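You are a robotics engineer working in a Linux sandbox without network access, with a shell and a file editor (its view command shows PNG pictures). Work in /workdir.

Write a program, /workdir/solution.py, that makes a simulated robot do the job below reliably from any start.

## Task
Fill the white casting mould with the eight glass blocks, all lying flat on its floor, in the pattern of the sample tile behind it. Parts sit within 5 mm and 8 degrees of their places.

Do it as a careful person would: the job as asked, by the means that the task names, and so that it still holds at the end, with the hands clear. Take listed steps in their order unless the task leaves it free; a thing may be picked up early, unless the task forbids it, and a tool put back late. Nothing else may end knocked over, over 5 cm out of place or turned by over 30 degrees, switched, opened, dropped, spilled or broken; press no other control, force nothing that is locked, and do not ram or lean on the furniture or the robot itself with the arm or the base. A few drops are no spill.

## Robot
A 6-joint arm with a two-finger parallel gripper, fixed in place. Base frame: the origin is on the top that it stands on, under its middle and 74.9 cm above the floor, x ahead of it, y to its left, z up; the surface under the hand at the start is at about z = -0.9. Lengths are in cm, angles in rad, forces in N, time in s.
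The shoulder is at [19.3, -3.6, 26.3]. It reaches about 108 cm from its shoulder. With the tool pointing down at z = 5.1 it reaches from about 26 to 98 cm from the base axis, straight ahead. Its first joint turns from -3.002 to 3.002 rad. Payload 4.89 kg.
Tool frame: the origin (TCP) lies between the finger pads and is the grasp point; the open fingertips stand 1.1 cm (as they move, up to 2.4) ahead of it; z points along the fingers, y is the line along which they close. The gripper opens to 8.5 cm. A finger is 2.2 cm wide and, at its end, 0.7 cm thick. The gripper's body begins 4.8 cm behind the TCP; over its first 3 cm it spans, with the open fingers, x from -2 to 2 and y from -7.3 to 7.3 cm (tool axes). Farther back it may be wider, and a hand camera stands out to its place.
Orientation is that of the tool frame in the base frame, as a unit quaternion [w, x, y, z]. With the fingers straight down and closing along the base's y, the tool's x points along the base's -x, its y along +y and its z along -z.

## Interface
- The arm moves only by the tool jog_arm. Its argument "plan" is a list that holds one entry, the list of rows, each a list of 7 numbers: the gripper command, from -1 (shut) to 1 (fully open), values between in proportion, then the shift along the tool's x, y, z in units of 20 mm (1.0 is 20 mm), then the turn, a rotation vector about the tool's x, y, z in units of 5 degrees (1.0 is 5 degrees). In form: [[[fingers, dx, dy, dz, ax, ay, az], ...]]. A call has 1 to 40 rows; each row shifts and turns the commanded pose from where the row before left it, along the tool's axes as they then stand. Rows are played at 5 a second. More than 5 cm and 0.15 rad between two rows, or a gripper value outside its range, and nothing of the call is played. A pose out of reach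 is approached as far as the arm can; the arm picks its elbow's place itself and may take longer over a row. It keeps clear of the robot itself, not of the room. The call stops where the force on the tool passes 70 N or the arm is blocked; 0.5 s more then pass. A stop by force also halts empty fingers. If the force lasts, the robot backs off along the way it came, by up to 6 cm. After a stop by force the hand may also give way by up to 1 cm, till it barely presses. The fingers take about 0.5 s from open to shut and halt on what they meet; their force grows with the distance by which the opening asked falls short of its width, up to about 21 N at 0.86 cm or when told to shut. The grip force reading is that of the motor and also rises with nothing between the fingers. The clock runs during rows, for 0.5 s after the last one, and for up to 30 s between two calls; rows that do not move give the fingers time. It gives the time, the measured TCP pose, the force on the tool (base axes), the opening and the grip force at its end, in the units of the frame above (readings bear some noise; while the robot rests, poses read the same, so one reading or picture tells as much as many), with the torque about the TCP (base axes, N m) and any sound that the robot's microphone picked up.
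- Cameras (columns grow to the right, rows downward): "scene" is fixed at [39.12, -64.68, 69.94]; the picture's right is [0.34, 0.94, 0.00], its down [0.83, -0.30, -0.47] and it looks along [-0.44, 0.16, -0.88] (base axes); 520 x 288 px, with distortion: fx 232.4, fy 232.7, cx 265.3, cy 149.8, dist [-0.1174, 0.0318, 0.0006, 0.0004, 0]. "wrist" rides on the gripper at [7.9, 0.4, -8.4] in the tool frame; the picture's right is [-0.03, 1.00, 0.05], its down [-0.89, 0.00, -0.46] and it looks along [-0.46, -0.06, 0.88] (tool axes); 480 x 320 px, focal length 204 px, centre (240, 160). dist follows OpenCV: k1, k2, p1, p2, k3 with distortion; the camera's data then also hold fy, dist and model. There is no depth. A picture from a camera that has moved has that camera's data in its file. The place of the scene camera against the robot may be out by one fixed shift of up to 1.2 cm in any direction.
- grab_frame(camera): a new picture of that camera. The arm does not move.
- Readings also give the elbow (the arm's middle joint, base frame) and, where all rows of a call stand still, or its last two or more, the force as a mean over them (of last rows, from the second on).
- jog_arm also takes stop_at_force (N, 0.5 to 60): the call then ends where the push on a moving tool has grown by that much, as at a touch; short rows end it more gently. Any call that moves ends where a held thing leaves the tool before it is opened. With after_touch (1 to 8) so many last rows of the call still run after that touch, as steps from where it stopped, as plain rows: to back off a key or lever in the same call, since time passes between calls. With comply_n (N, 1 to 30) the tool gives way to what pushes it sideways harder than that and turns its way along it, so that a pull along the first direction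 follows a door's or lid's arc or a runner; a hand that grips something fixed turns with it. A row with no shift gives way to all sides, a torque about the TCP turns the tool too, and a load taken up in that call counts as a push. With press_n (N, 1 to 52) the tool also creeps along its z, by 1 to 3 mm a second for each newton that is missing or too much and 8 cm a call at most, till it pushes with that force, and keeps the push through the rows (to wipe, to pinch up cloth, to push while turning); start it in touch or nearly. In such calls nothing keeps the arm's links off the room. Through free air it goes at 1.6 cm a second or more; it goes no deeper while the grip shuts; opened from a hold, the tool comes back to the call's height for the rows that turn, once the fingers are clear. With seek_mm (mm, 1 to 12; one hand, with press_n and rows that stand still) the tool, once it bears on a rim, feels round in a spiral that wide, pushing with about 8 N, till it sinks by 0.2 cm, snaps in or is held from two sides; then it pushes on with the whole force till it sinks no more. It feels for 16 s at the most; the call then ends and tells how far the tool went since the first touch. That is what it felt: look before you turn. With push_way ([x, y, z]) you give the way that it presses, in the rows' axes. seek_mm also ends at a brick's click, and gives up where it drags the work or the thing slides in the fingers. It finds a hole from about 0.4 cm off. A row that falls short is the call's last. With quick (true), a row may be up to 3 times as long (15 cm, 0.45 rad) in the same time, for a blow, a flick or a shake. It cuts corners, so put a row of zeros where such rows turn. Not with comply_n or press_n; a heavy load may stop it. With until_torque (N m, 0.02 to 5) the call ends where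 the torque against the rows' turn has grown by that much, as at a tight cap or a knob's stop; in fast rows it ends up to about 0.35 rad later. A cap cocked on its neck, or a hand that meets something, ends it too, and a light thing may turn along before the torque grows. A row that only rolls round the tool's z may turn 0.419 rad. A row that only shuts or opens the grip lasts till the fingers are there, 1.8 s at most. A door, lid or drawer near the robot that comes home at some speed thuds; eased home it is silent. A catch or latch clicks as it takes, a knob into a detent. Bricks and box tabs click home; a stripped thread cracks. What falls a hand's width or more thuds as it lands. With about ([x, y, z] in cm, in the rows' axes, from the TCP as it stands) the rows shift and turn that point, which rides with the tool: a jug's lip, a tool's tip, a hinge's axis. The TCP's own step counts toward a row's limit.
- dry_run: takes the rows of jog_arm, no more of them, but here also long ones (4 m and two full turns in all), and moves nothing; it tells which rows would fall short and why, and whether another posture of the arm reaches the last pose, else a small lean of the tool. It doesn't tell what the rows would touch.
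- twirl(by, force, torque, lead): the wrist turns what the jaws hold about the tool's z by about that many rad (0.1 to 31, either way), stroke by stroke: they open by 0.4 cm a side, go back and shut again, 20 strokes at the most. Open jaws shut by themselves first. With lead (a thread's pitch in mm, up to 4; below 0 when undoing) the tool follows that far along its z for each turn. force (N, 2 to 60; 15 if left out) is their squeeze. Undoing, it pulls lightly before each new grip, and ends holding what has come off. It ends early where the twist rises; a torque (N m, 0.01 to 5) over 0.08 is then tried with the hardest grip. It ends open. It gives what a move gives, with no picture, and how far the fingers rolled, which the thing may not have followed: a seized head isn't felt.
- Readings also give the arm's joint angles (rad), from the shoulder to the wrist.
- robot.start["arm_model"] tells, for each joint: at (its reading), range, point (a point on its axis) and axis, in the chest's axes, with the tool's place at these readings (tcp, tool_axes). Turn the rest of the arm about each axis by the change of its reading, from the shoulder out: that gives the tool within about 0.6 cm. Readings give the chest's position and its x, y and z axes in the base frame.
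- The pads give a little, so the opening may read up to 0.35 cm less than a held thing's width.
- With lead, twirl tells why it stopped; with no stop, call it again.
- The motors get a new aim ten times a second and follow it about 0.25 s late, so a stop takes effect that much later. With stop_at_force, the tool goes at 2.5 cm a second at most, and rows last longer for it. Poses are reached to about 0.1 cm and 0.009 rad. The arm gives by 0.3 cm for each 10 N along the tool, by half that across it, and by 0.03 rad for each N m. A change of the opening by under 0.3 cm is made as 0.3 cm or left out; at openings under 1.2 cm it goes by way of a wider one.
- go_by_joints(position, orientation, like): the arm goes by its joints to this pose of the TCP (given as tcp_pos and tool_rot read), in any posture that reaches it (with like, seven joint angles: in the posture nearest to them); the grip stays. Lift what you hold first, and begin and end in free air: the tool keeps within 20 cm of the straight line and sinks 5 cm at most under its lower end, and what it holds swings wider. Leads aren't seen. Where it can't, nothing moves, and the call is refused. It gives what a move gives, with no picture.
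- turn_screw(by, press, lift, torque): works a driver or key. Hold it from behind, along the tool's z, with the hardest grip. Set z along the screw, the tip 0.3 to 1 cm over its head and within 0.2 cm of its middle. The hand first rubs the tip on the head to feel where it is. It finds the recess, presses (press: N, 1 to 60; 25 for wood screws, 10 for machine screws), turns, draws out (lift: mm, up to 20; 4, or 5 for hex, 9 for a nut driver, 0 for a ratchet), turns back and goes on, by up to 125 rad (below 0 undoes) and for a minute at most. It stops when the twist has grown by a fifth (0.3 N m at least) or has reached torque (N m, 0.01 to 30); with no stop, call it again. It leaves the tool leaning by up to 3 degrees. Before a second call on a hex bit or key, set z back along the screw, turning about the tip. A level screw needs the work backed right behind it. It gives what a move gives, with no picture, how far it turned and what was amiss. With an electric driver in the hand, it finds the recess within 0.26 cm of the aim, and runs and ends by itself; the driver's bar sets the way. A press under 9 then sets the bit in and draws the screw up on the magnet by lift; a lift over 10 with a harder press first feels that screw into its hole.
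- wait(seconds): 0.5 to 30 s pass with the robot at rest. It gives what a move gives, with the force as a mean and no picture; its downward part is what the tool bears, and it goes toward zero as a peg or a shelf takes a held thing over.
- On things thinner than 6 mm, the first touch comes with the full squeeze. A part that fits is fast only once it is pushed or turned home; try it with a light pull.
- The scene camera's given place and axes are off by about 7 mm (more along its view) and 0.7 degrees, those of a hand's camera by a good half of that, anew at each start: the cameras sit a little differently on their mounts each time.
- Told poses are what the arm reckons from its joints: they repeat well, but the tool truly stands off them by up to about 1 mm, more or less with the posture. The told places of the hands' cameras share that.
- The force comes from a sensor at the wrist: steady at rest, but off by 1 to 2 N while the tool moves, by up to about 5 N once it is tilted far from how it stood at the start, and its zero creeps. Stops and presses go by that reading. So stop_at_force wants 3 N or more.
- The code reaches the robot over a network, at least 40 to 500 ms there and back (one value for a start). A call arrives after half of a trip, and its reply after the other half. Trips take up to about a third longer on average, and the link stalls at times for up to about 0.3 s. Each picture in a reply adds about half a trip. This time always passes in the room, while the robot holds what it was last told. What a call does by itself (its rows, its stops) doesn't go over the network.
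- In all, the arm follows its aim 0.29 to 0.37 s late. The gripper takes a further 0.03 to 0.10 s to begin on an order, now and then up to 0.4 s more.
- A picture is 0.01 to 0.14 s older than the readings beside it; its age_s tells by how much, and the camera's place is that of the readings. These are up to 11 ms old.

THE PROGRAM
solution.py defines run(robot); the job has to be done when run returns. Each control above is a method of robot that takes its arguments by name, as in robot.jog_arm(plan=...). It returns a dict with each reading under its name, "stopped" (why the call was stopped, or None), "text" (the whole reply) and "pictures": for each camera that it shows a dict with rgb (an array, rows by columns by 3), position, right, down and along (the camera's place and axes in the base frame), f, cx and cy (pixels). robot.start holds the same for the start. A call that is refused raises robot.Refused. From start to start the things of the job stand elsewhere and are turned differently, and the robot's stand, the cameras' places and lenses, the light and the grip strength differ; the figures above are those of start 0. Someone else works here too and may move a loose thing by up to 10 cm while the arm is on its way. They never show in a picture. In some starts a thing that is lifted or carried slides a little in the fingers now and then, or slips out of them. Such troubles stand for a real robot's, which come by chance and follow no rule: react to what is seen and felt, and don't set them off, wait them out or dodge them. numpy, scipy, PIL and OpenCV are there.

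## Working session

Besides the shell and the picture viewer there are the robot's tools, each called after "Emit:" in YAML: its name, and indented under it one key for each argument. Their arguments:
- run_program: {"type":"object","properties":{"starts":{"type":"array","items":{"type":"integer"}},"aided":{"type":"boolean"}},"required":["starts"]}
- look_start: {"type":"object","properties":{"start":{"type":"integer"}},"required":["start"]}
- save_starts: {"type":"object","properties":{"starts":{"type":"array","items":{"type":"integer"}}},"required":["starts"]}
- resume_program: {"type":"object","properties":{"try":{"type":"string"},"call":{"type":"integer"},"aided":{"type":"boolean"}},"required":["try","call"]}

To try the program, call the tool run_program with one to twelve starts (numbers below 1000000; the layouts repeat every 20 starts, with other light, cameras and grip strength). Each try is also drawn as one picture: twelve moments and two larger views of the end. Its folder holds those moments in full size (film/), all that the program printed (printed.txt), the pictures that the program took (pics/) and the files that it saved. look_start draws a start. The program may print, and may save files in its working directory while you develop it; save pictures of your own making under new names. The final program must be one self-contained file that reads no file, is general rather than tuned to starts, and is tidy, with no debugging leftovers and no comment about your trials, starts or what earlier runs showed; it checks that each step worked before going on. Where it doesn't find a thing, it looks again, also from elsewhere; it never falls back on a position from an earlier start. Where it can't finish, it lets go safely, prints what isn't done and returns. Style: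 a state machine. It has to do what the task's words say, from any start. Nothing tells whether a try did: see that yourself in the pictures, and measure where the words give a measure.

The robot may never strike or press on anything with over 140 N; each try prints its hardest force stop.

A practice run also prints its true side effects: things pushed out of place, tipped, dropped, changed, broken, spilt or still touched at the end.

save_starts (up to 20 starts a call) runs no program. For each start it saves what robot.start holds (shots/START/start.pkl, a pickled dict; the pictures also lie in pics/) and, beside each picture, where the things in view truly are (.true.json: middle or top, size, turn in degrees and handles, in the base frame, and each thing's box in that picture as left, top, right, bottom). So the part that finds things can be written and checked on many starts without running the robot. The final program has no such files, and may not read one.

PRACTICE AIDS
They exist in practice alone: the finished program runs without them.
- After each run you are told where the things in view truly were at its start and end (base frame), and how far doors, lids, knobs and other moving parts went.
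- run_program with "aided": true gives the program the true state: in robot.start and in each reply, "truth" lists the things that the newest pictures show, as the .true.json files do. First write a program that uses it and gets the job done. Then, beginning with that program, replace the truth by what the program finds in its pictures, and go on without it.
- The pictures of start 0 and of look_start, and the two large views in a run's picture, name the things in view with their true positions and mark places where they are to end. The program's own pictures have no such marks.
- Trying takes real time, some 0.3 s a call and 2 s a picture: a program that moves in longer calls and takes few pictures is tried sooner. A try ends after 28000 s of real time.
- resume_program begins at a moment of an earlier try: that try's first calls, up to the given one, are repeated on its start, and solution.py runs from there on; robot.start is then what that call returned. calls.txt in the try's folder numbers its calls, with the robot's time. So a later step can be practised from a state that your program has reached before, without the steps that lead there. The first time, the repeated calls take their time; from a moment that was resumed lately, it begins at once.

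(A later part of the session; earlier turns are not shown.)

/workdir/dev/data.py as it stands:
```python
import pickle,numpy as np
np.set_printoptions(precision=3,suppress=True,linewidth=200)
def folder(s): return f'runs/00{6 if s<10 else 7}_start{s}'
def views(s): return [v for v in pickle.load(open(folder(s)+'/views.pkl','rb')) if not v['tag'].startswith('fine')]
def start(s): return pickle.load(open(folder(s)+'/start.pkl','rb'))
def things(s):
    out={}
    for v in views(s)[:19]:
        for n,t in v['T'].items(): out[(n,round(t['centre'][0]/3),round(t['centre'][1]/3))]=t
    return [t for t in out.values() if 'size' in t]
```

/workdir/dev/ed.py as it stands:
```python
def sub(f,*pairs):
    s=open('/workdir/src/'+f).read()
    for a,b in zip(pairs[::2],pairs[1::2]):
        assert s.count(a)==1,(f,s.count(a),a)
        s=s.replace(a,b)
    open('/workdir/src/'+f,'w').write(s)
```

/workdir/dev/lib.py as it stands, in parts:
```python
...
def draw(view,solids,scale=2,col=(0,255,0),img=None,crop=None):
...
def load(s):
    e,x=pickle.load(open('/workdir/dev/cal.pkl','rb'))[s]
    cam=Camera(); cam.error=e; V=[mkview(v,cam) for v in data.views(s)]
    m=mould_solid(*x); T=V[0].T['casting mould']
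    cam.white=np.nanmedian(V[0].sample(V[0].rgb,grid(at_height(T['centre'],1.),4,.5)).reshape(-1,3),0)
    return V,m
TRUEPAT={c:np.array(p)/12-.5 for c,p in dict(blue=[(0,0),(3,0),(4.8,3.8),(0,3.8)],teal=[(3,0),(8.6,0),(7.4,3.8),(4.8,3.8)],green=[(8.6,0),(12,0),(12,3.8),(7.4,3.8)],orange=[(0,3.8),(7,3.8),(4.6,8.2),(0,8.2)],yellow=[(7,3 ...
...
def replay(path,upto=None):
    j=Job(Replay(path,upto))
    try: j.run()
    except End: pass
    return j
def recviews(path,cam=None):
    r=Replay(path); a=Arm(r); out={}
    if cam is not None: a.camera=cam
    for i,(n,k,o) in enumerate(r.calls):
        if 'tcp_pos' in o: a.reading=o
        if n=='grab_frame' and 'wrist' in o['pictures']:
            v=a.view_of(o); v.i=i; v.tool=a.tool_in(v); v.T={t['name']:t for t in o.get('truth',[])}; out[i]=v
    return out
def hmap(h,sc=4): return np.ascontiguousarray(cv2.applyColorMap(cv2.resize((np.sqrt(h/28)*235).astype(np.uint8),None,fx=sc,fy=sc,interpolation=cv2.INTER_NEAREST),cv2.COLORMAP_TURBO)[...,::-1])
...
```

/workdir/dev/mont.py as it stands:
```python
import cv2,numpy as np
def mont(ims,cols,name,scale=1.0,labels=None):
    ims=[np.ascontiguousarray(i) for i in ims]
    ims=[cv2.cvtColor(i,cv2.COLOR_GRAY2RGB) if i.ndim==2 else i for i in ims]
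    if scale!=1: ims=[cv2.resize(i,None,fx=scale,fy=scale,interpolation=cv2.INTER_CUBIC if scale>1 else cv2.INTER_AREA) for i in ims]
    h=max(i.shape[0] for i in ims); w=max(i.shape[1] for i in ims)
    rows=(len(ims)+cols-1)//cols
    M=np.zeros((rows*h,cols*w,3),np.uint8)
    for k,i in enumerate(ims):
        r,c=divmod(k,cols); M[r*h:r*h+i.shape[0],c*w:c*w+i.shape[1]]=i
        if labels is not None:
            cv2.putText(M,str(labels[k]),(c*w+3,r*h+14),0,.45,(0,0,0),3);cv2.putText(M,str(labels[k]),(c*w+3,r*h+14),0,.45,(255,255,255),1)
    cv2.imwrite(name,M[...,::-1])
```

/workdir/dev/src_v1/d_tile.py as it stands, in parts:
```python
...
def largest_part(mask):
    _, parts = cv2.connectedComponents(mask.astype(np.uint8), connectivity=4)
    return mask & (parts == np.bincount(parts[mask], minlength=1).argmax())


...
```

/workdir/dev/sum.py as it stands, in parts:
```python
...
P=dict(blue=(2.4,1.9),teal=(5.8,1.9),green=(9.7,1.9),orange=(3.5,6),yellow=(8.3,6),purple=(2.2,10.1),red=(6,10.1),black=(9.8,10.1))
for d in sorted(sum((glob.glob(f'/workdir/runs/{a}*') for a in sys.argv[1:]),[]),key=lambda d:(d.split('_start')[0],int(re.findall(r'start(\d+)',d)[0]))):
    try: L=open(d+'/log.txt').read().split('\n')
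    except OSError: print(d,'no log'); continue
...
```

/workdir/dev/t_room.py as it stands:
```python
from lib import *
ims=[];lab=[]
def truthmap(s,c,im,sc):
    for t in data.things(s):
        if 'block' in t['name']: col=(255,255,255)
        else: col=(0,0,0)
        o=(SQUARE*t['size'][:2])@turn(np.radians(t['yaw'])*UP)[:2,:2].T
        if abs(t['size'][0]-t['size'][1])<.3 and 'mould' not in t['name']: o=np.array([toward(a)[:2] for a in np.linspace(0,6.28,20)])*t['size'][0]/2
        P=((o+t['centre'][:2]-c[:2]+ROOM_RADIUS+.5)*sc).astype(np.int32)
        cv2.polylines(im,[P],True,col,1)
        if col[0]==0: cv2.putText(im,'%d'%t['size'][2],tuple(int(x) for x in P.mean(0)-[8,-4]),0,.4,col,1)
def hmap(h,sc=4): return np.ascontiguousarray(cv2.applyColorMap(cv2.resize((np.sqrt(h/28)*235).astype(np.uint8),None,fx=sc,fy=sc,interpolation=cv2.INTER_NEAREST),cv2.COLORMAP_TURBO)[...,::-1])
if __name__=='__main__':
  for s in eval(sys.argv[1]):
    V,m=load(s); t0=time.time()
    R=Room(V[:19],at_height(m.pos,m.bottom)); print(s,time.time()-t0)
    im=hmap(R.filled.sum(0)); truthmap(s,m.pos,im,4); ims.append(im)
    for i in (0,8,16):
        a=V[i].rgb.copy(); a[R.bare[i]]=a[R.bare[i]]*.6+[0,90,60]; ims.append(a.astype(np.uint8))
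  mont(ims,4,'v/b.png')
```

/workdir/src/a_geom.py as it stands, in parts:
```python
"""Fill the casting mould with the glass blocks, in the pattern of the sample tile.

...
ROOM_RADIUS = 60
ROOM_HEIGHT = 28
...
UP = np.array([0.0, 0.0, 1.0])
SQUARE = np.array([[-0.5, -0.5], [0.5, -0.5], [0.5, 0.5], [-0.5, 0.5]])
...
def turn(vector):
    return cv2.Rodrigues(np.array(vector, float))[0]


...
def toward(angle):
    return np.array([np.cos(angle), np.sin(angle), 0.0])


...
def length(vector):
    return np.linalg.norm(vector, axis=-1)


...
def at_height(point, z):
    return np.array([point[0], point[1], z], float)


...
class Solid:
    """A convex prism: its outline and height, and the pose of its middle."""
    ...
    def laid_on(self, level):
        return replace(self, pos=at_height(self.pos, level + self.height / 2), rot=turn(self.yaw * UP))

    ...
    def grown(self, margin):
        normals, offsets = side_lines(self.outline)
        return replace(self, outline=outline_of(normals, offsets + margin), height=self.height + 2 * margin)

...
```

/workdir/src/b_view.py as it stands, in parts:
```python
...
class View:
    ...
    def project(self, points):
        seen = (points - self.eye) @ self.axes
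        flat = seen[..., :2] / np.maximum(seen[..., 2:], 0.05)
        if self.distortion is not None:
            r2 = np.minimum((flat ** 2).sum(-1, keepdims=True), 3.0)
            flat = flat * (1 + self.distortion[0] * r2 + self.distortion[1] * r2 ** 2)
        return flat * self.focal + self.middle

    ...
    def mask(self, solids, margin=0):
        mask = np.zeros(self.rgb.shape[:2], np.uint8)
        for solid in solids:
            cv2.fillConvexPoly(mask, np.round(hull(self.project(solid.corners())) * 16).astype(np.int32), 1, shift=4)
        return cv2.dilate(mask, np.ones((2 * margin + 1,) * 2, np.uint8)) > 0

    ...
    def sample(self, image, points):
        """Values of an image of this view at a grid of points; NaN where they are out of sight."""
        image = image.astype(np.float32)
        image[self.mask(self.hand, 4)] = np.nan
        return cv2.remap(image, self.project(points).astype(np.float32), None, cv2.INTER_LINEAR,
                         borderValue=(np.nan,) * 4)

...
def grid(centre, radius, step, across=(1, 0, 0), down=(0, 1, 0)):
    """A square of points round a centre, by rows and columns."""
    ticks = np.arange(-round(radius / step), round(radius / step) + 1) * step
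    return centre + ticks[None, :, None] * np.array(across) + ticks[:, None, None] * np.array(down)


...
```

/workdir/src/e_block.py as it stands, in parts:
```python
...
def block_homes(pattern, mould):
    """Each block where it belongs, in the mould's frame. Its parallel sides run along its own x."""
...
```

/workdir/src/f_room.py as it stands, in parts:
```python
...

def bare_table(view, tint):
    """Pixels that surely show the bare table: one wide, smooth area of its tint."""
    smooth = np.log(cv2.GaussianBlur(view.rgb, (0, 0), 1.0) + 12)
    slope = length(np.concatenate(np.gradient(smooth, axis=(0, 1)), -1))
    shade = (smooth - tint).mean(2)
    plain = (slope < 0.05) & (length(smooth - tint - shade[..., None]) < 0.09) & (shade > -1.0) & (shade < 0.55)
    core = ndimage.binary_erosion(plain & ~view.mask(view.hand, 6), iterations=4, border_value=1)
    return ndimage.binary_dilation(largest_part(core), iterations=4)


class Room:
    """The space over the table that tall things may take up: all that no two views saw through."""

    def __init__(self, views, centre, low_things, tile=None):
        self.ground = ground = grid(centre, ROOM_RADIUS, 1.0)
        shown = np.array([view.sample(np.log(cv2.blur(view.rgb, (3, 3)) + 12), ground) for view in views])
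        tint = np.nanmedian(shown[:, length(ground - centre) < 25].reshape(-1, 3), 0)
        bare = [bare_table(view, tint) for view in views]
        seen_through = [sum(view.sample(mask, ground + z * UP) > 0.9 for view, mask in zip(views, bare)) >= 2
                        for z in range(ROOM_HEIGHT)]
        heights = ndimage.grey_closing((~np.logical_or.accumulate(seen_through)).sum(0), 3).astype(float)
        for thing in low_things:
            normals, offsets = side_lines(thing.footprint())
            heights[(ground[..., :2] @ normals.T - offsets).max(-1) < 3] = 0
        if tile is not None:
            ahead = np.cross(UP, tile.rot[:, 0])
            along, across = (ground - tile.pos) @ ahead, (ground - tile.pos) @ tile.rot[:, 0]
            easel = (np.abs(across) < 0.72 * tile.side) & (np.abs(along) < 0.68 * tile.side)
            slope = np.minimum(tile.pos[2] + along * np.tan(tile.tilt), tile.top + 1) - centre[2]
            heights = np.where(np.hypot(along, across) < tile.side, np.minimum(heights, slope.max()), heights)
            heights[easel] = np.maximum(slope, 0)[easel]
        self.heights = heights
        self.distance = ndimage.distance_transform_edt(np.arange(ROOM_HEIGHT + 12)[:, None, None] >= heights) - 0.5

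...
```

View /workdir/v/a.png

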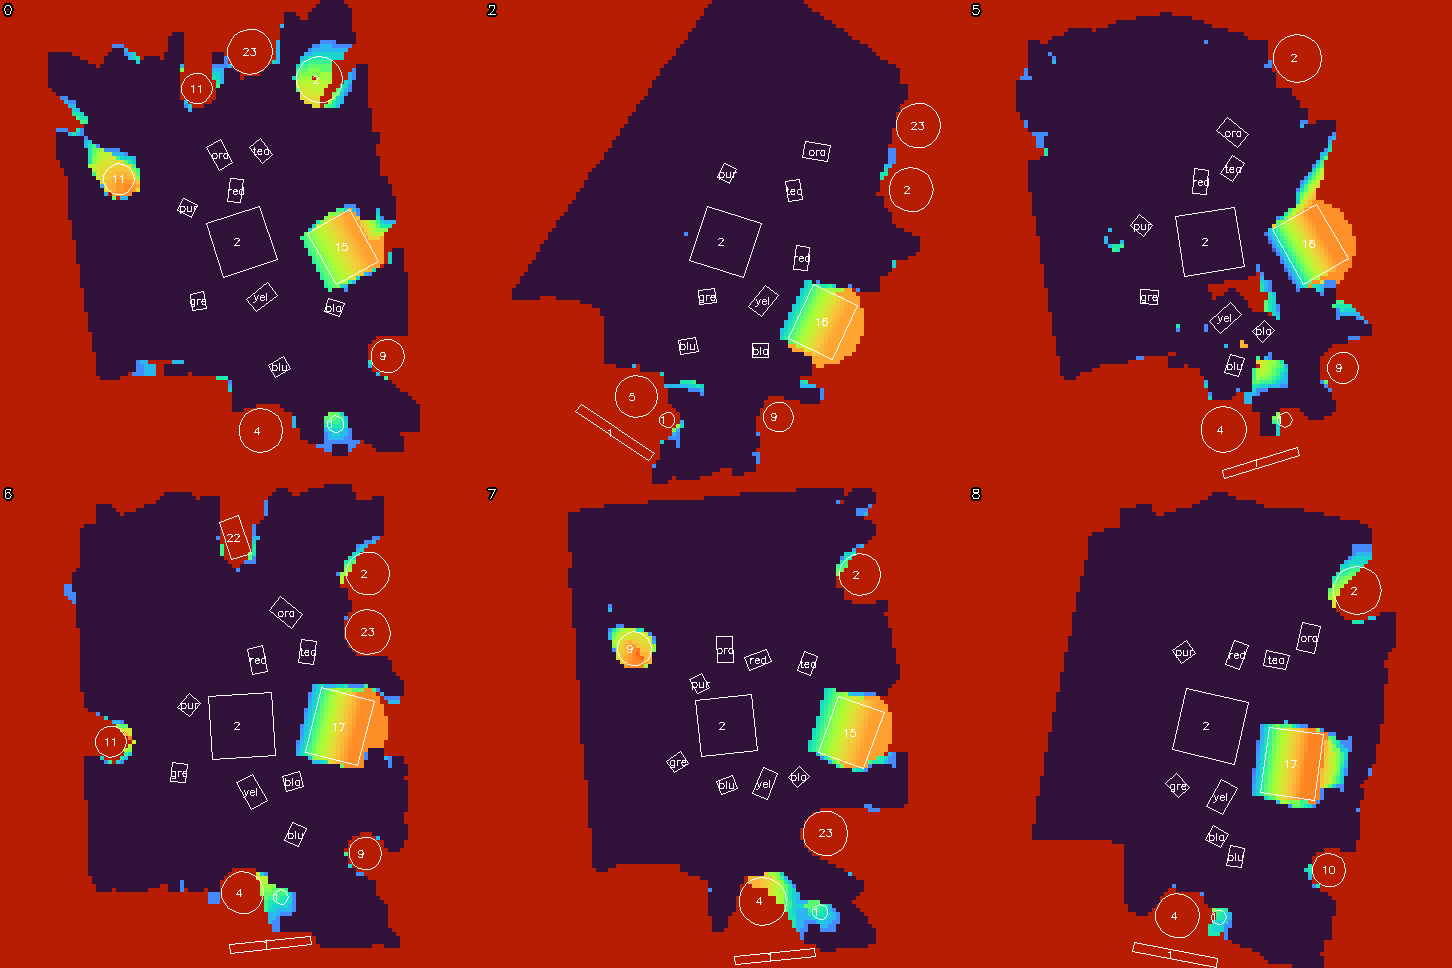

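```bash
cd /workdir; cat > dev/t.py <<'E'
from lib import *
j=replay('012_start5',47); views=j.overviews
centre=at_height(j.mould.pos,j.table); ground=grid(centre,60,1.)
shown = np.array([view.sample(np.log(cv2.blur(view.rgb, (3, 3)) + 12), ground) for view in views])
tint = np.nanmedian(shown[:, length(ground - centre) < 25].reshape(-1, 3), 0)
ims=[]
for v in views:
    m=bare_table(v,tint); im=np.clip(v.rgb*1.3,0,255).astype(np.uint8)
    im[m^ndimage.binary_erosion(m)]=(0,255,0); ims.append(im)
mont(ims,3,'v/a.png',1)
ims=[];lab=[]
for s in (0,2,7):
    j=replay(f'012_start{s}',56 if s!=7 else 47); V=recviews(f'012_start{s}',j.arm.camera)
    for i in [i for i in V if i<(56 if s!=7 else 47)][-3:]: ims.append(draw(V[i],[j.tile],3,crop=400)); lab.append(f'{s} {i}')
mont(ims,3,'v/b.png',1,lab)
E
python dev/t.py
```

```text
(no output)
```

View /workdir/v/a.png

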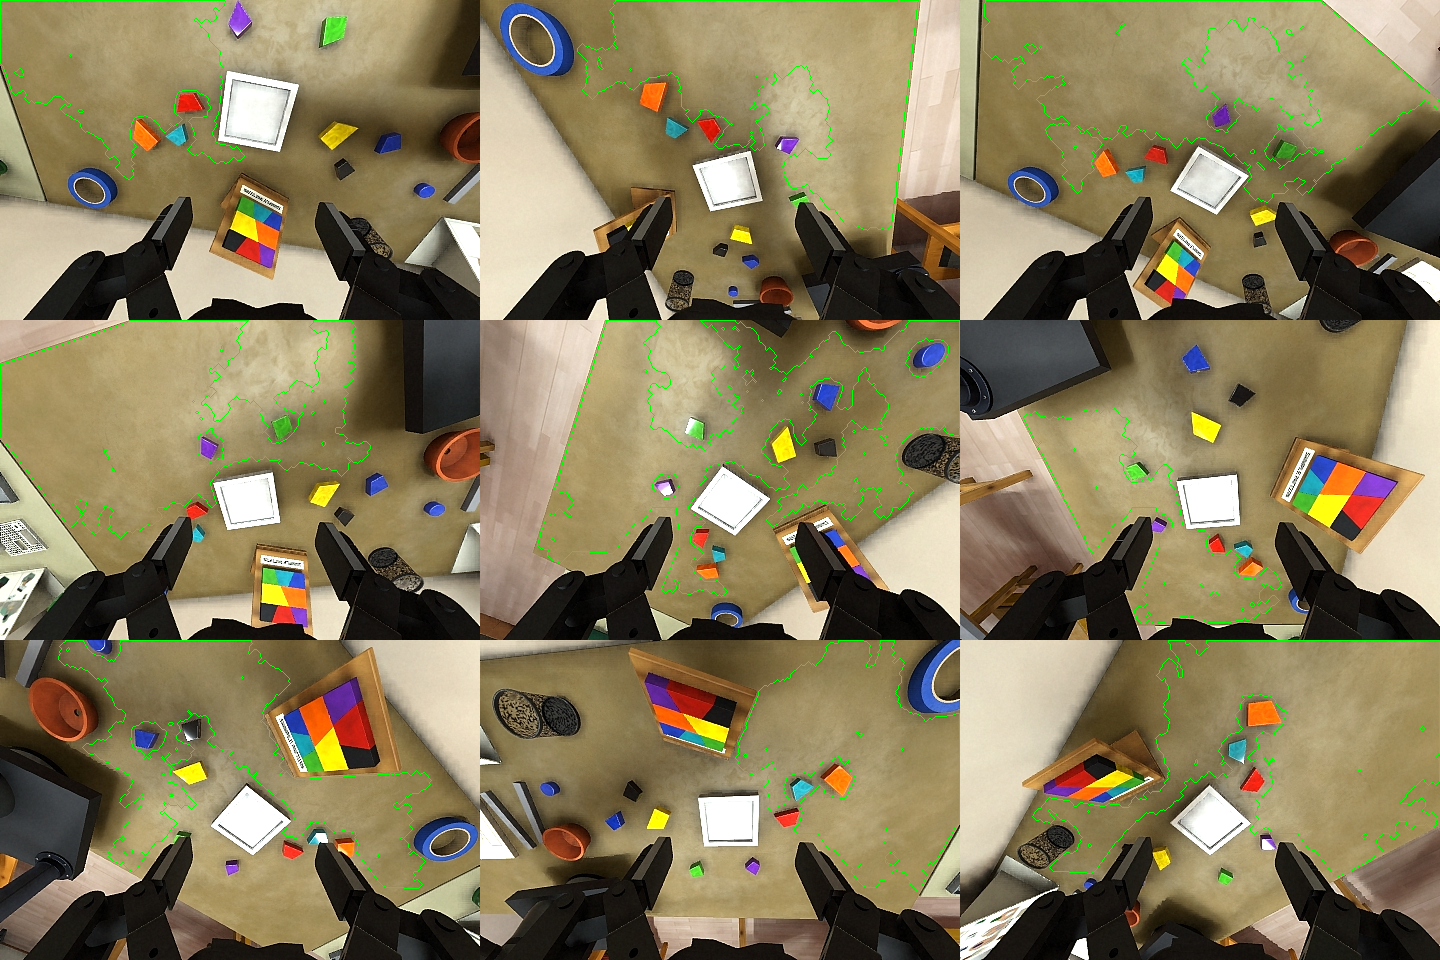

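View /workdir/v/b.png

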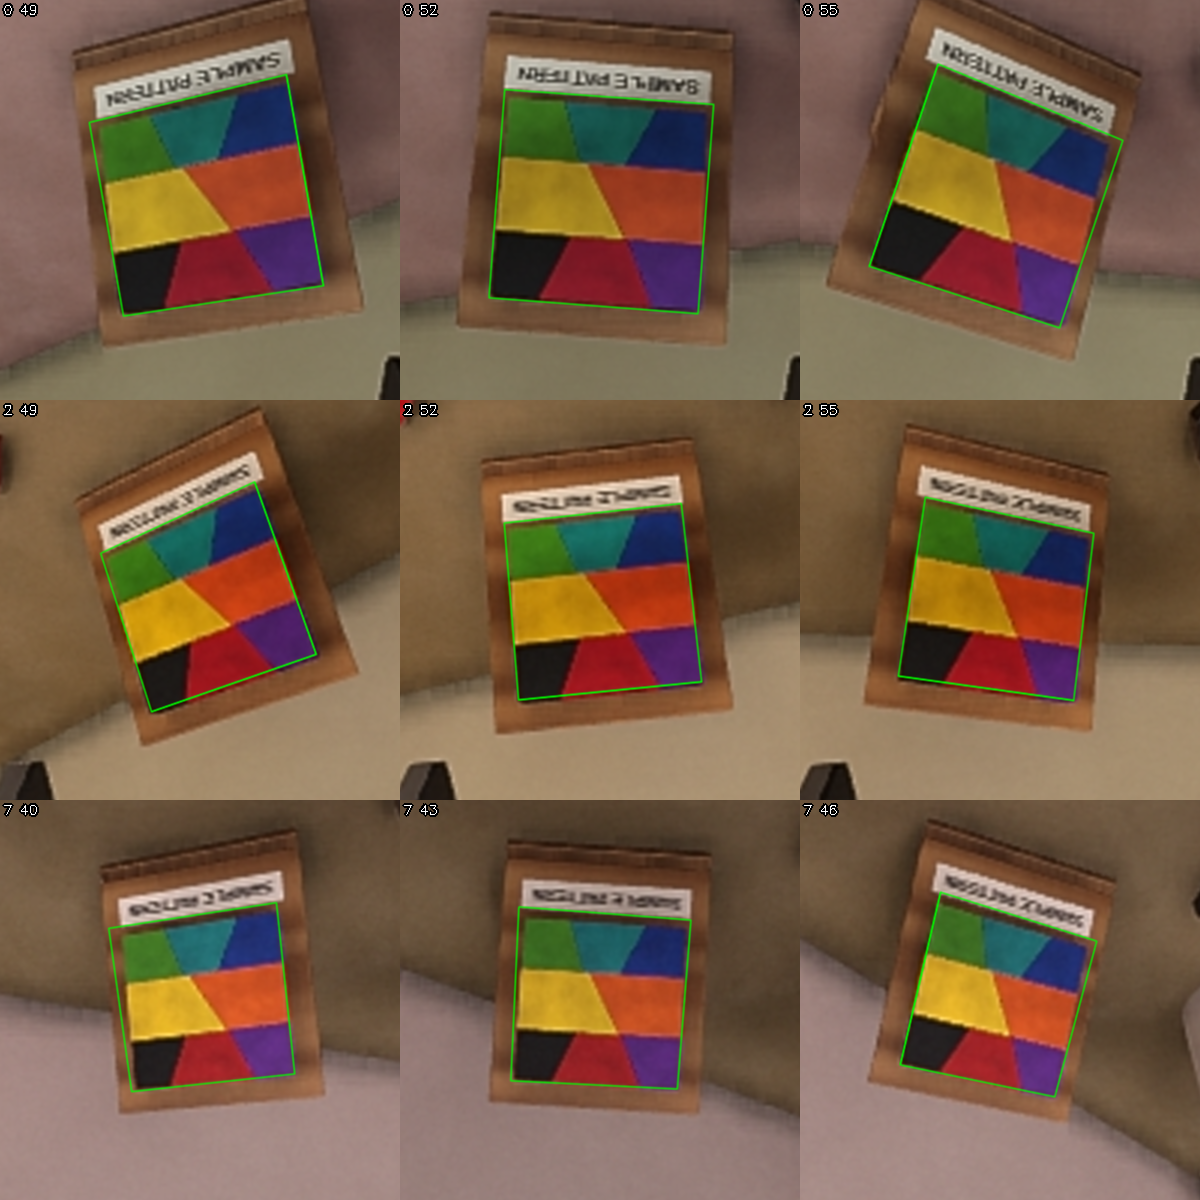

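```bash
cd /workdir; cat dev/t_room2.py | head -20; cat > dev/mkcache.py <<'E'
# cache of overview + tile views of whole runs
from lib import *
import re,os
out=pickle.load(open('dev/ov.pkl','rb')) if os.path.exists('dev/ov.pkl') else {}
for d in sum((glob.glob(f'runs/{a}*') for a in sys.argv[1:]),[]):
    name=d.split('/')[1]; L=open(d+'/log.txt').read()
    m=re.findall(r'take_stock None   #(\d+)',L)
    if name in out or not m: continue
    n=int(m[0]); k=int(re.findall(r'_sample None   #(\d+)',L)[0])
    j=replay(name,k); V=recviews(name,j.arm.camera); T={}
    for v in V.values():
        if v.i<n:
            for nm,t in v.T.items(): T[(nm,round(t['centre'][0]/3),round(t['centre'][1]/3))]=t
    tv=[V[i] for i in V if k<=i<n]
    for v in j.overviews+tv: v.rgb=v.rgb.astype(np.uint8)
    out[name]=dict(over=j.overviews,tile=tv,mould=j.mould,things=[t for t in T.values() if 'size' in t])
pickle.dump(out,open('dev/ov.pkl','wb')); print(len(out))
E
cat >> dev/lib.py <<'E'
def scenes(old=True):
    for name,d in pickle.load(open('/workdir/dev/ov.pkl','rb')).items():
        for v in d['over']+d['tile']: v.rgb=v.rgb.astype(np.float32)
        yield name,d
        for v in d['over']+d['tile']: v.rgb=None
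    for s in range(20*old):
        V,m=load(s); yield f'old{s}',dict(over=V[0:17:2],tile=[v for v in V if v.tag.startswith('sample')],mould=m,things=data.things(s))
E
python dev/mkcache.py 011 012
```

```text
from t_room import *
import lib
D={s:load(s) for s in range(0)}
res={}
for s in range(20):
    V,m=load(s); c=at_height(m.pos,m.bottom); G=grid(c,ROOM_RADIUS,1.)
    for p in eval(sys.argv[1]):
        lib.P[:]=p
        h=Room(V[:17],c).filled.sum(0); r=res.setdefault(p,[[],[]])
        free=length(G-c)<35
        for t in data.things(s):
            d=length(G[...,:2]-t['centre'][:2]); free&=d>max(t['size'][:2])*.7+3
            if t['size'][2]>8 and length(np.array(t['centre'])-c)<48:
                f=(h[d<min(t['size'][:2])/2-.7]>.75*t['size'][2]).mean()
                if f<.85: r[0].append((s,t['name'][:7],round(float(f),2)))
        r[1].append((h[free]>6).mean())
for p,r in res.items(): print(p,round(np.mean(r[1]),3),r[0])
10
```

```bash
cd /workdir/dev; python - <<'E'
from ed import sub
s=open('/workdir/src/f_room.py').read()
a=s.index('def bare_table'); b=s.index('class Room')
s=s[:a]+'''P = [1.3, 0.035, 3.5, 0.13, 4]
def bare_table(view, tint, low_things):
    """Pixels that surely show the table or the low things on it: one wide, smooth area of the table's tint."""
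    smooth = np.log(cv2.GaussianBlur(view.rgb, (0, 0), P[0]) + 12)
    slope = length(np.concatenate(np.gradient(smooth, axis=(0, 1)), -1))
    shade = (smooth - tint).mean(2)
    tinted = (length(smooth - tint - shade[..., None]) < P[3]) & (shade > -1.0) & (shade < 0.65)
    plain = tinted & (slope < max(P[1], P[2] * np.median(np.r_[0, slope[tinted]])))
    plain |= view.mask([thing.grown(0.7) for thing in low_things], 3)
    core = ndimage.binary_erosion(plain & ~view.mask(view.hand, 6), iterations=P[4], border_value=1)
    return ndimage.binary_dilation(largest_part(core), iterations=P[4])


'''+s[b:]
s=s.replace('bare_table(view, tint) for','bare_table(view, tint, low_things) for')
open('/workdir/src/f_room.py','w').write(s)
E
cat > t_room.py <<'E'
from lib import *
import lib
res={};ims=[];lab=[]
for name,D in scenes():
    m=D['mould']; c=at_height(m.pos,m.bottom); G=grid(c,ROOM_RADIUS,1.); H=block_homes(TRUEPAT,m); k=m.side/15.2
    low=[m]+[replace(H[t['name'].split()[0]],pos=np.array(t['centre']),rot=turn(np.radians(t['yaw'])*UP)).laid_on(m.bottom) for t in D['things'] if 'glass block' in t['name']]
    B=[t for t in D['things'] if 'sample' in t['name']][0]; y=np.radians(B['yaw'])
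    tile=Solid(SQUARE*12*k,0.,at_height(B['centre'],m.bottom+11.7*k)-.8*toward(y+np.pi/2),turn(y*UP)@turn([.96,0,0]))
    for p in eval(sys.argv[1]):
        lib.P[:]=p
        h=Room(D['over'],c,low,tile).heights; r=res.setdefault(p,[[],[]])
        free=length(G-c)<33
        for t in D['things']:
            d=length(G[...,:2]-t['centre'][:2])
            if 'glass block' not in t['name'] and 'mould' not in t['name']: free&=d>max(t['size'][:2])*.7+3
            if t['size'][2]>8 and length(np.array(t['centre'])-c)<50 and t is not B:
                f=(h[d<min(t['size'][:2])/2-.7]>.8*t['size'][2]).mean()
                if f<.85: r[0].append((name,t['name'][:7],round(float(f),2)))
        r[1].append((h[free]>6).mean())
    im=hmap(h,2)
    for t in D['things']:
        if t['size'][2]>8: cv2.circle(im,tuple(int(x) for x in (t['centre'][:2]-c[:2]+60.5)*2),int(min(t['size'][:2])),(255,255,255))
    ims.append(im); lab.append(name)
for p,r in res.items(): print(p,round(np.mean(r[1]),3),round(np.max(r[1]),3),r[0])
mont(ims,6,'v/a.png',1,lab)
E
cd ..; python dev/t_room.py "[(1.0,.05,0,.09,4),(1.3,.035,3,.11,4),(1.3,.035,3.5,.16,4),(1.3,.03,3,.14,3),(1.3,.035,3.5,.13,4)]"
```

```text
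(1.0, 0.05, 0, 0.09, 4) 0.005 0.098 [('012_start3', 'kitchen', 0.72)]
(1.3, 0.035, 3, 0.11, 4) 0.002 0.06 [('011_start1', 'kitchen', 0.59), ('old3', 'kitchen', 0.72), ('old13', 'small s', 0.82)]
(1.3, 0.035, 3.5, 0.16, 4) 0.0 0.001 [('011_start1', 'kitchen', 0.0), ('012_start3', 'kitchen', 0.0), ('012_start0', 'kitchen', 0.0), ('old0', 'kitchen', 0.0), ('old1', 'kitchen', 0.03), ('old3', 'kitchen', 0.0), ('old11', 'kitchen', 0.0), ('old13', 'small s', 0.82), ('old17', 'kitchen', 0.0)]
(1.3, 0.03, 3, 0.14, 3) 0.0 0.006 [('011_start1', 'kitchen', 0.0), ('012_start3', 'kitchen', 0.0), ('012_start0', 'kitchen', 0.0), ('old0', 'kitchen', 0.8), ('old1', 'kitchen', 0.58), ('old3', 'kitchen', 0.0), ('old11', 'kitchen', 0.53), ('old13', 'small s', 0.82), ('old17', 'kitchen', 0.43)]
(1.3, 0.035, 3.5, 0.13, 4) 0.001 0.025 [('011_start1', 'kitchen', 0.0), ('012_start3', 'kitchen', 0.0), ('012_start0', 'kitchen', 0.28), ('old1', 'kitchen', 0.74), ('old3', 'kitchen', 0.0), ('old11', 'kitchen', 0.61), ('old13', 'small s', 0.82), ('old17', 'kitchen', 0.65)]
```

View /workdir/v/a.png

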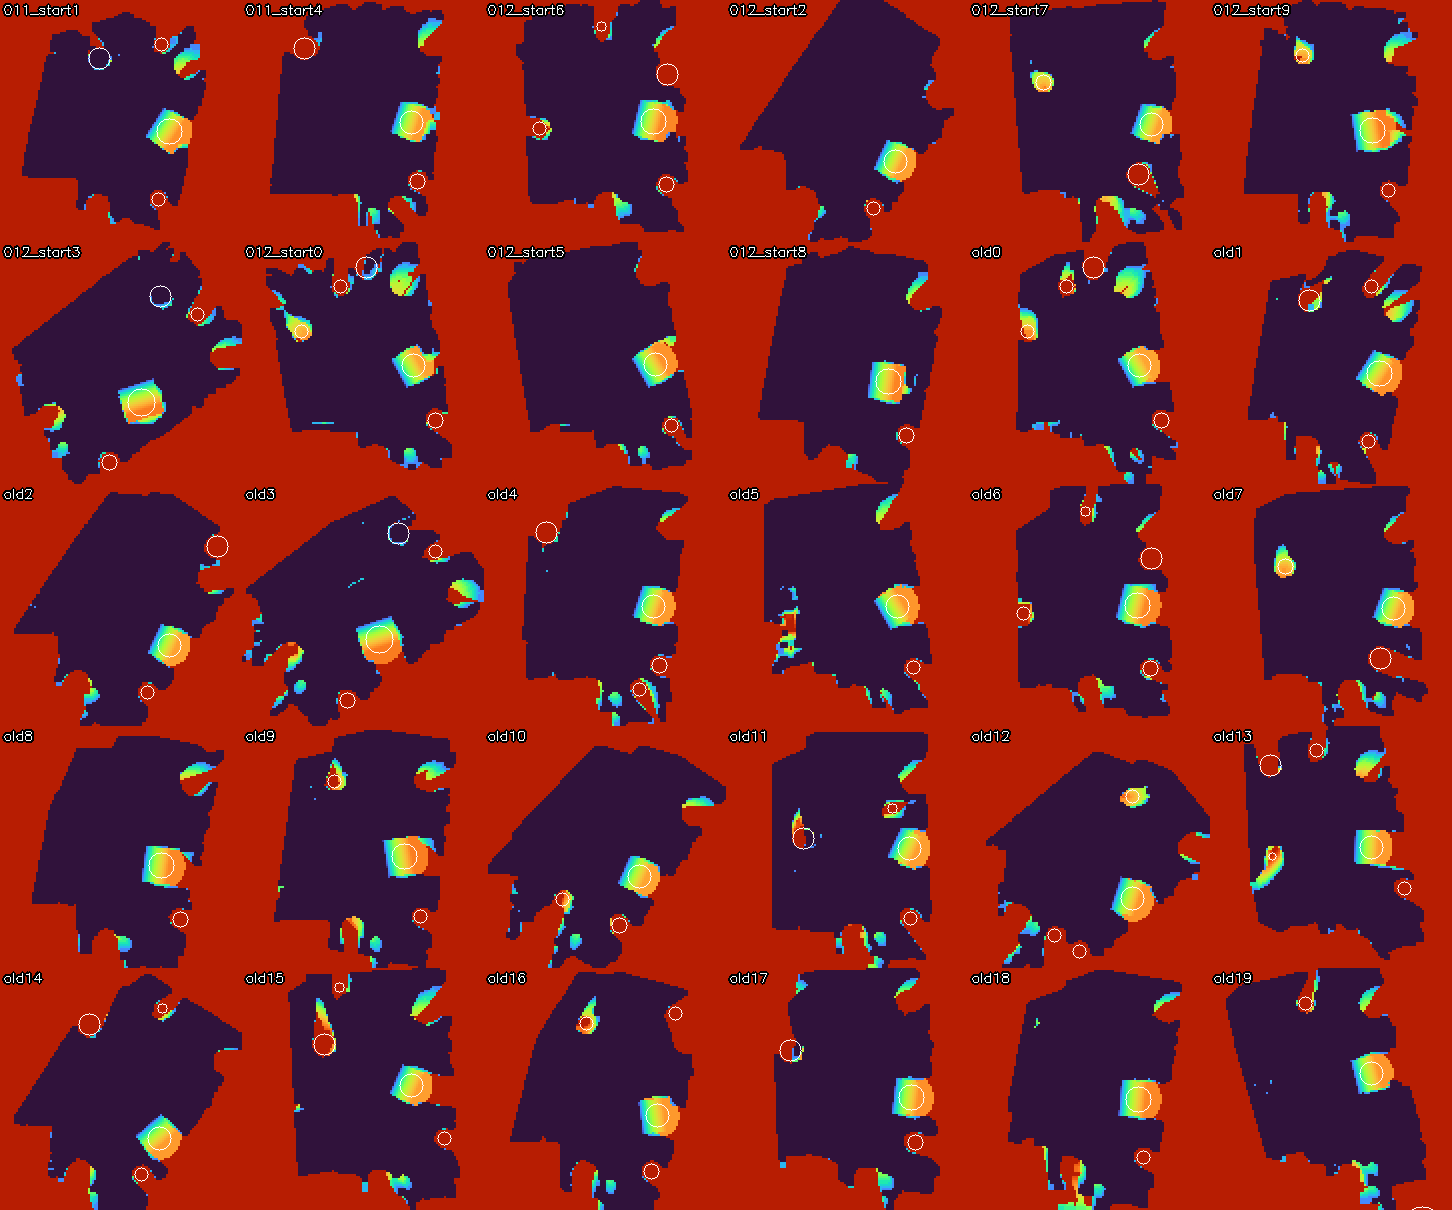

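```bash
cd /workdir; cat > dev/t.py <<'E'
from lib import *
import lib
ims=[];lab=[]
lib.P[:]=(1.0,.05,0,.09,4)
for name,D in scenes():
    if name not in ('011_start1','012_start3','old11','old17'): continue
    m=D['mould']; c=at_height(m.pos,m.bottom); ground=grid(c,60,1.); views=D['over']
    shown = np.array([view.sample(np.log(cv2.blur(view.rgb, (3, 3)) + 12), ground) for view in views])
    tint = np.nanmedian(shown[:, length(ground - c) < 25].reshape(-1, 3), 0)
    t=[t for t in D['things'] if 'kitchen' in t['name']][0]; p=np.array(t['centre'])
    print(name,length(p-c),np.exp(tint)-12,views[0].camera.white)
    for v in sorted(views,key=lambda v:length((v.project(p)-[240,110])*[1,1.8]))[:5]:
        mk=bare_table(v,tint,[m]); im=v.rgb.astype(np.uint8); im[mk^ndimage.binary_erosion(mk)]=(0,255,0)
        ims.append(cv2.resize(cv2.getRectSubPix(im,(200,200),tuple(map(float,v.project(p)))),(280,280))); lab.append(name)
mont(ims,5,'v/a.png',1,lab)
E
python dev/t.py
```

```text
011_start1 34.920899811262586 [133.9  118.31 103.98] [206.83 209.28 209.9 ]
012_start3 40.8434896934451 [118.15  97.63  79.74] [165.05 163.07 149.67]
old11 25.136851378031963 [151.56 131.31 126.  ] [210.29 225.82 236.76]
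old17 35.855717628485166 [124.95 103.07  82.73] [225.89 223.88 213.71]
```

View /workdir/v/a.png

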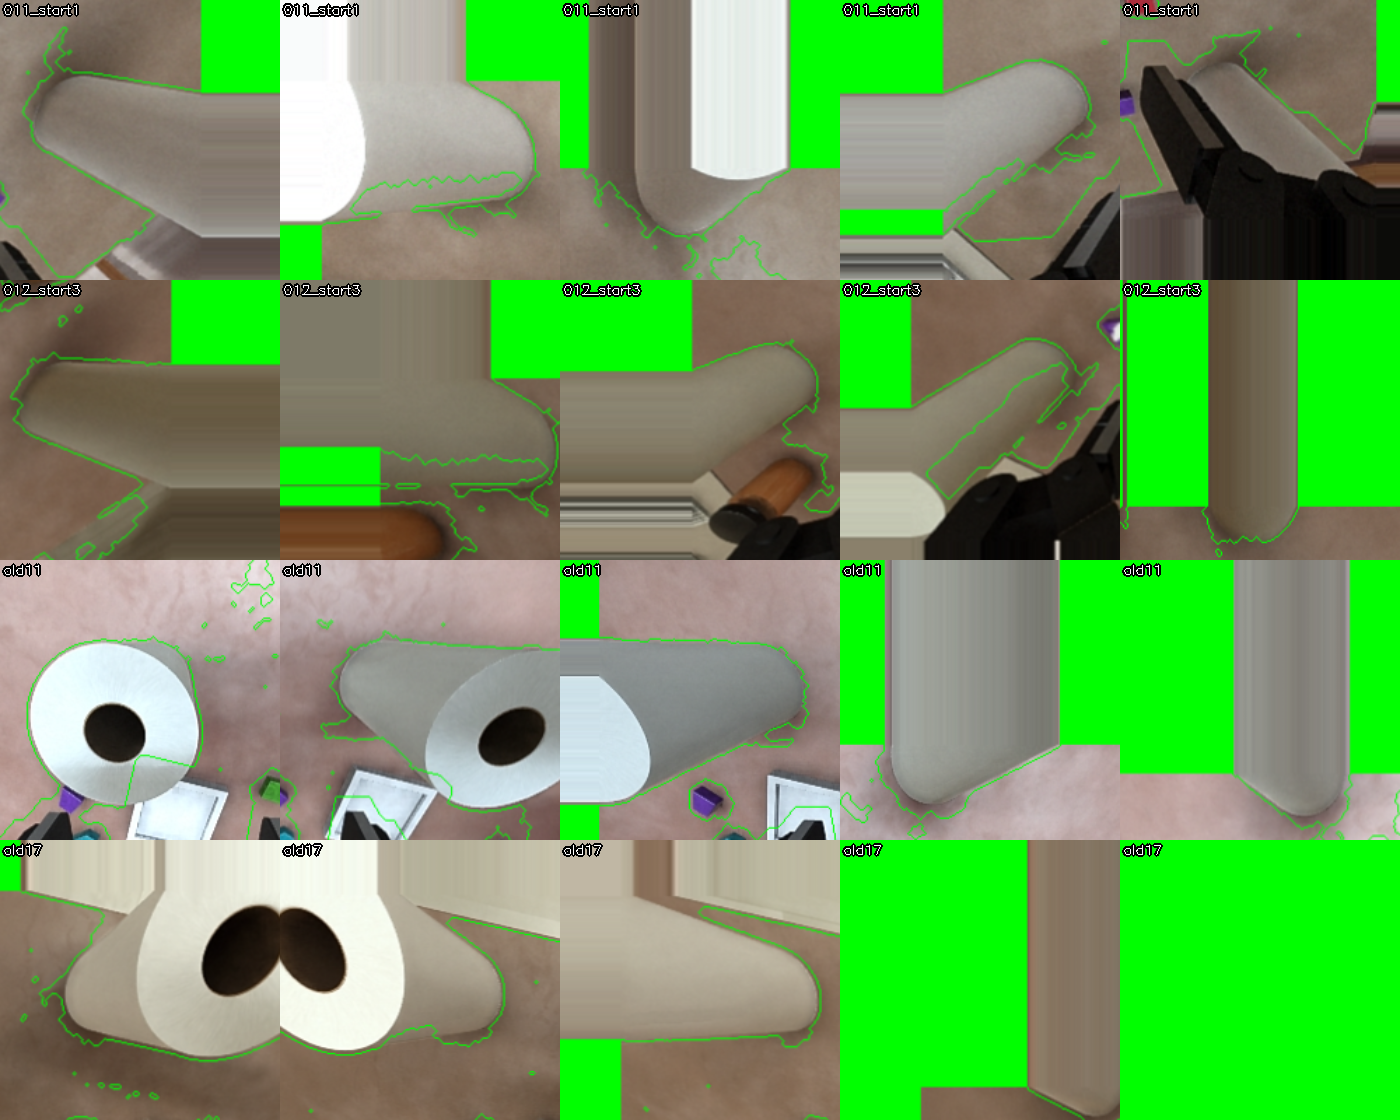

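```bash
cd /workdir/dev; python - <<'E'
from ed import sub
sub('f_room.py','P = [1.3, 0.035, 3.5, 0.13, 4]','P = [1.0, 0.03, 3.5, 0.08, 4, 0.42, 0.4]',
'''    tinted = (length(smooth - tint - shade[..., None]) < P[3]) & (shade > -1.0) & (shade < 0.65)
''','''    leeway = max(P[3], P[5] * np.sqrt(3) * np.std(tint - np.log(view.camera.white + 12)))
    tinted = (length(smooth - tint - shade[..., None]) < leeway) & (shade > -1.0) & (shade < 0.55)
''',
'''        seen_through = [sum(view.sample(mask, ground + z * UP) > 0.9 for view, mask in zip(views, bare)) >= 2
                        for z in range(ROOM_HEIGHT)]
''','''        votes = np.array([[view.sample(mask, ground + z * UP) for z in range(ROOM_HEIGHT)] for view, mask in zip(views, bare)])
        seen_through = (votes > 0.9).sum(0) >= np.maximum(2, P[6] * np.isfinite(votes).sum(0))
''')
E
cd ..; export OMP_NUM_THREADS=1; (python dev/t_room.py "[(1,.05,0,.08,4,.42,0),(1,.05,0,.08,4,.42,.45),(1,.025,3,.08,4,.42,.45),(1,.025,3.5,.08,4,.42,.45),(1,.025,3,.07,4,.35,.45)]" > /tmp/o0 & python dev/t_room.py "[(1,.02,2.6,.08,3,.42,.45),(1,.025,3,.1,4,.5,.45),(1,.025,3,.08,4,.42,.55),(1.3,.02,3,.08,4,.42,.45),(1,.025,3,.08,4,.42,0)]" >/tmp/o1; wait); cat /tmp/o0 /tmp/o1
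```

```text
(1, 0.05, 0, 0.08, 4, 0.42, 0) 0.001 0.011 [('012_start3', 'kitchen', 0.82)]
(1, 0.05, 0, 0.08, 4, 0.42, 0.45) 0.001 0.011 []
(1, 0.025, 3, 0.08, 4, 0.42, 0.45) 0.001 0.012 []
(1, 0.025, 3.5, 0.08, 4, 0.42, 0.45) 0.001 0.011 [('012_start3', 'kitchen', 0.63)]
(1, 0.025, 3, 0.07, 4, 0.35, 0.45) 0.006 0.042 []
(1, 0.02, 2.6, 0.08, 3, 0.42, 0.45) 0.002 0.013 [('old13', 'small s', 0.82)]
(1, 0.025, 3, 0.1, 4, 0.5, 0.45) 0.0 0.003 [('old3', 'kitchen', 0.79), ('old13', 'small s', 0.82)]
(1, 0.025, 3, 0.08, 4, 0.42, 0.55) 0.002 0.013 []
(1.3, 0.02, 3, 0.08, 4, 0.42, 0.45) 0.001 0.011 [('old13', 'small s', 0.82)]
(1, 0.025, 3, 0.08, 4, 0.42, 0) 0.001 0.012 []
```

```bash
cd /workdir/dev; python - <<'E'
from ed import sub
sub('f_room.py','P = [1.0, 0.03, 3.5, 0.08, 4, 0.42, 0.4]\n','','P[0]','1.0','P[1], P[2]','0.025, 3','P[3], P[5] * np.sqrt(3) * np.std','0.08, 0.73 * np.std',
'iterations=P[4], border','iterations=4, border','iterations=P[4])','iterations=4)','P[6]','0.45',
'''        if tile is not None:
            ahead''','''        heights = ndimage.grey_opening(heights, 3)
        if tile is not None:
            ahead''')
s=open('/workdir/src/f_room.py').read()
a=s.index('        if tile is not None:'); b=s.index('        self.heights = heights')
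body=''.join(l[4:] for l in s[a:b].splitlines(True)[1:])
s=(s[:a]+body+s[b:]).replace('low_things, tile=None)','low_things, tile)').replace('all that no two views saw through','all that the views did not see through')
open('/workdir/src/f_room.py','w').write(s)
E
sed -i 's/lib.P\[:\]=p/pass/' t_room.py; cd ..; python dev/t_room.py "[0]"
```

```text
0 0.001 0.01 []
```

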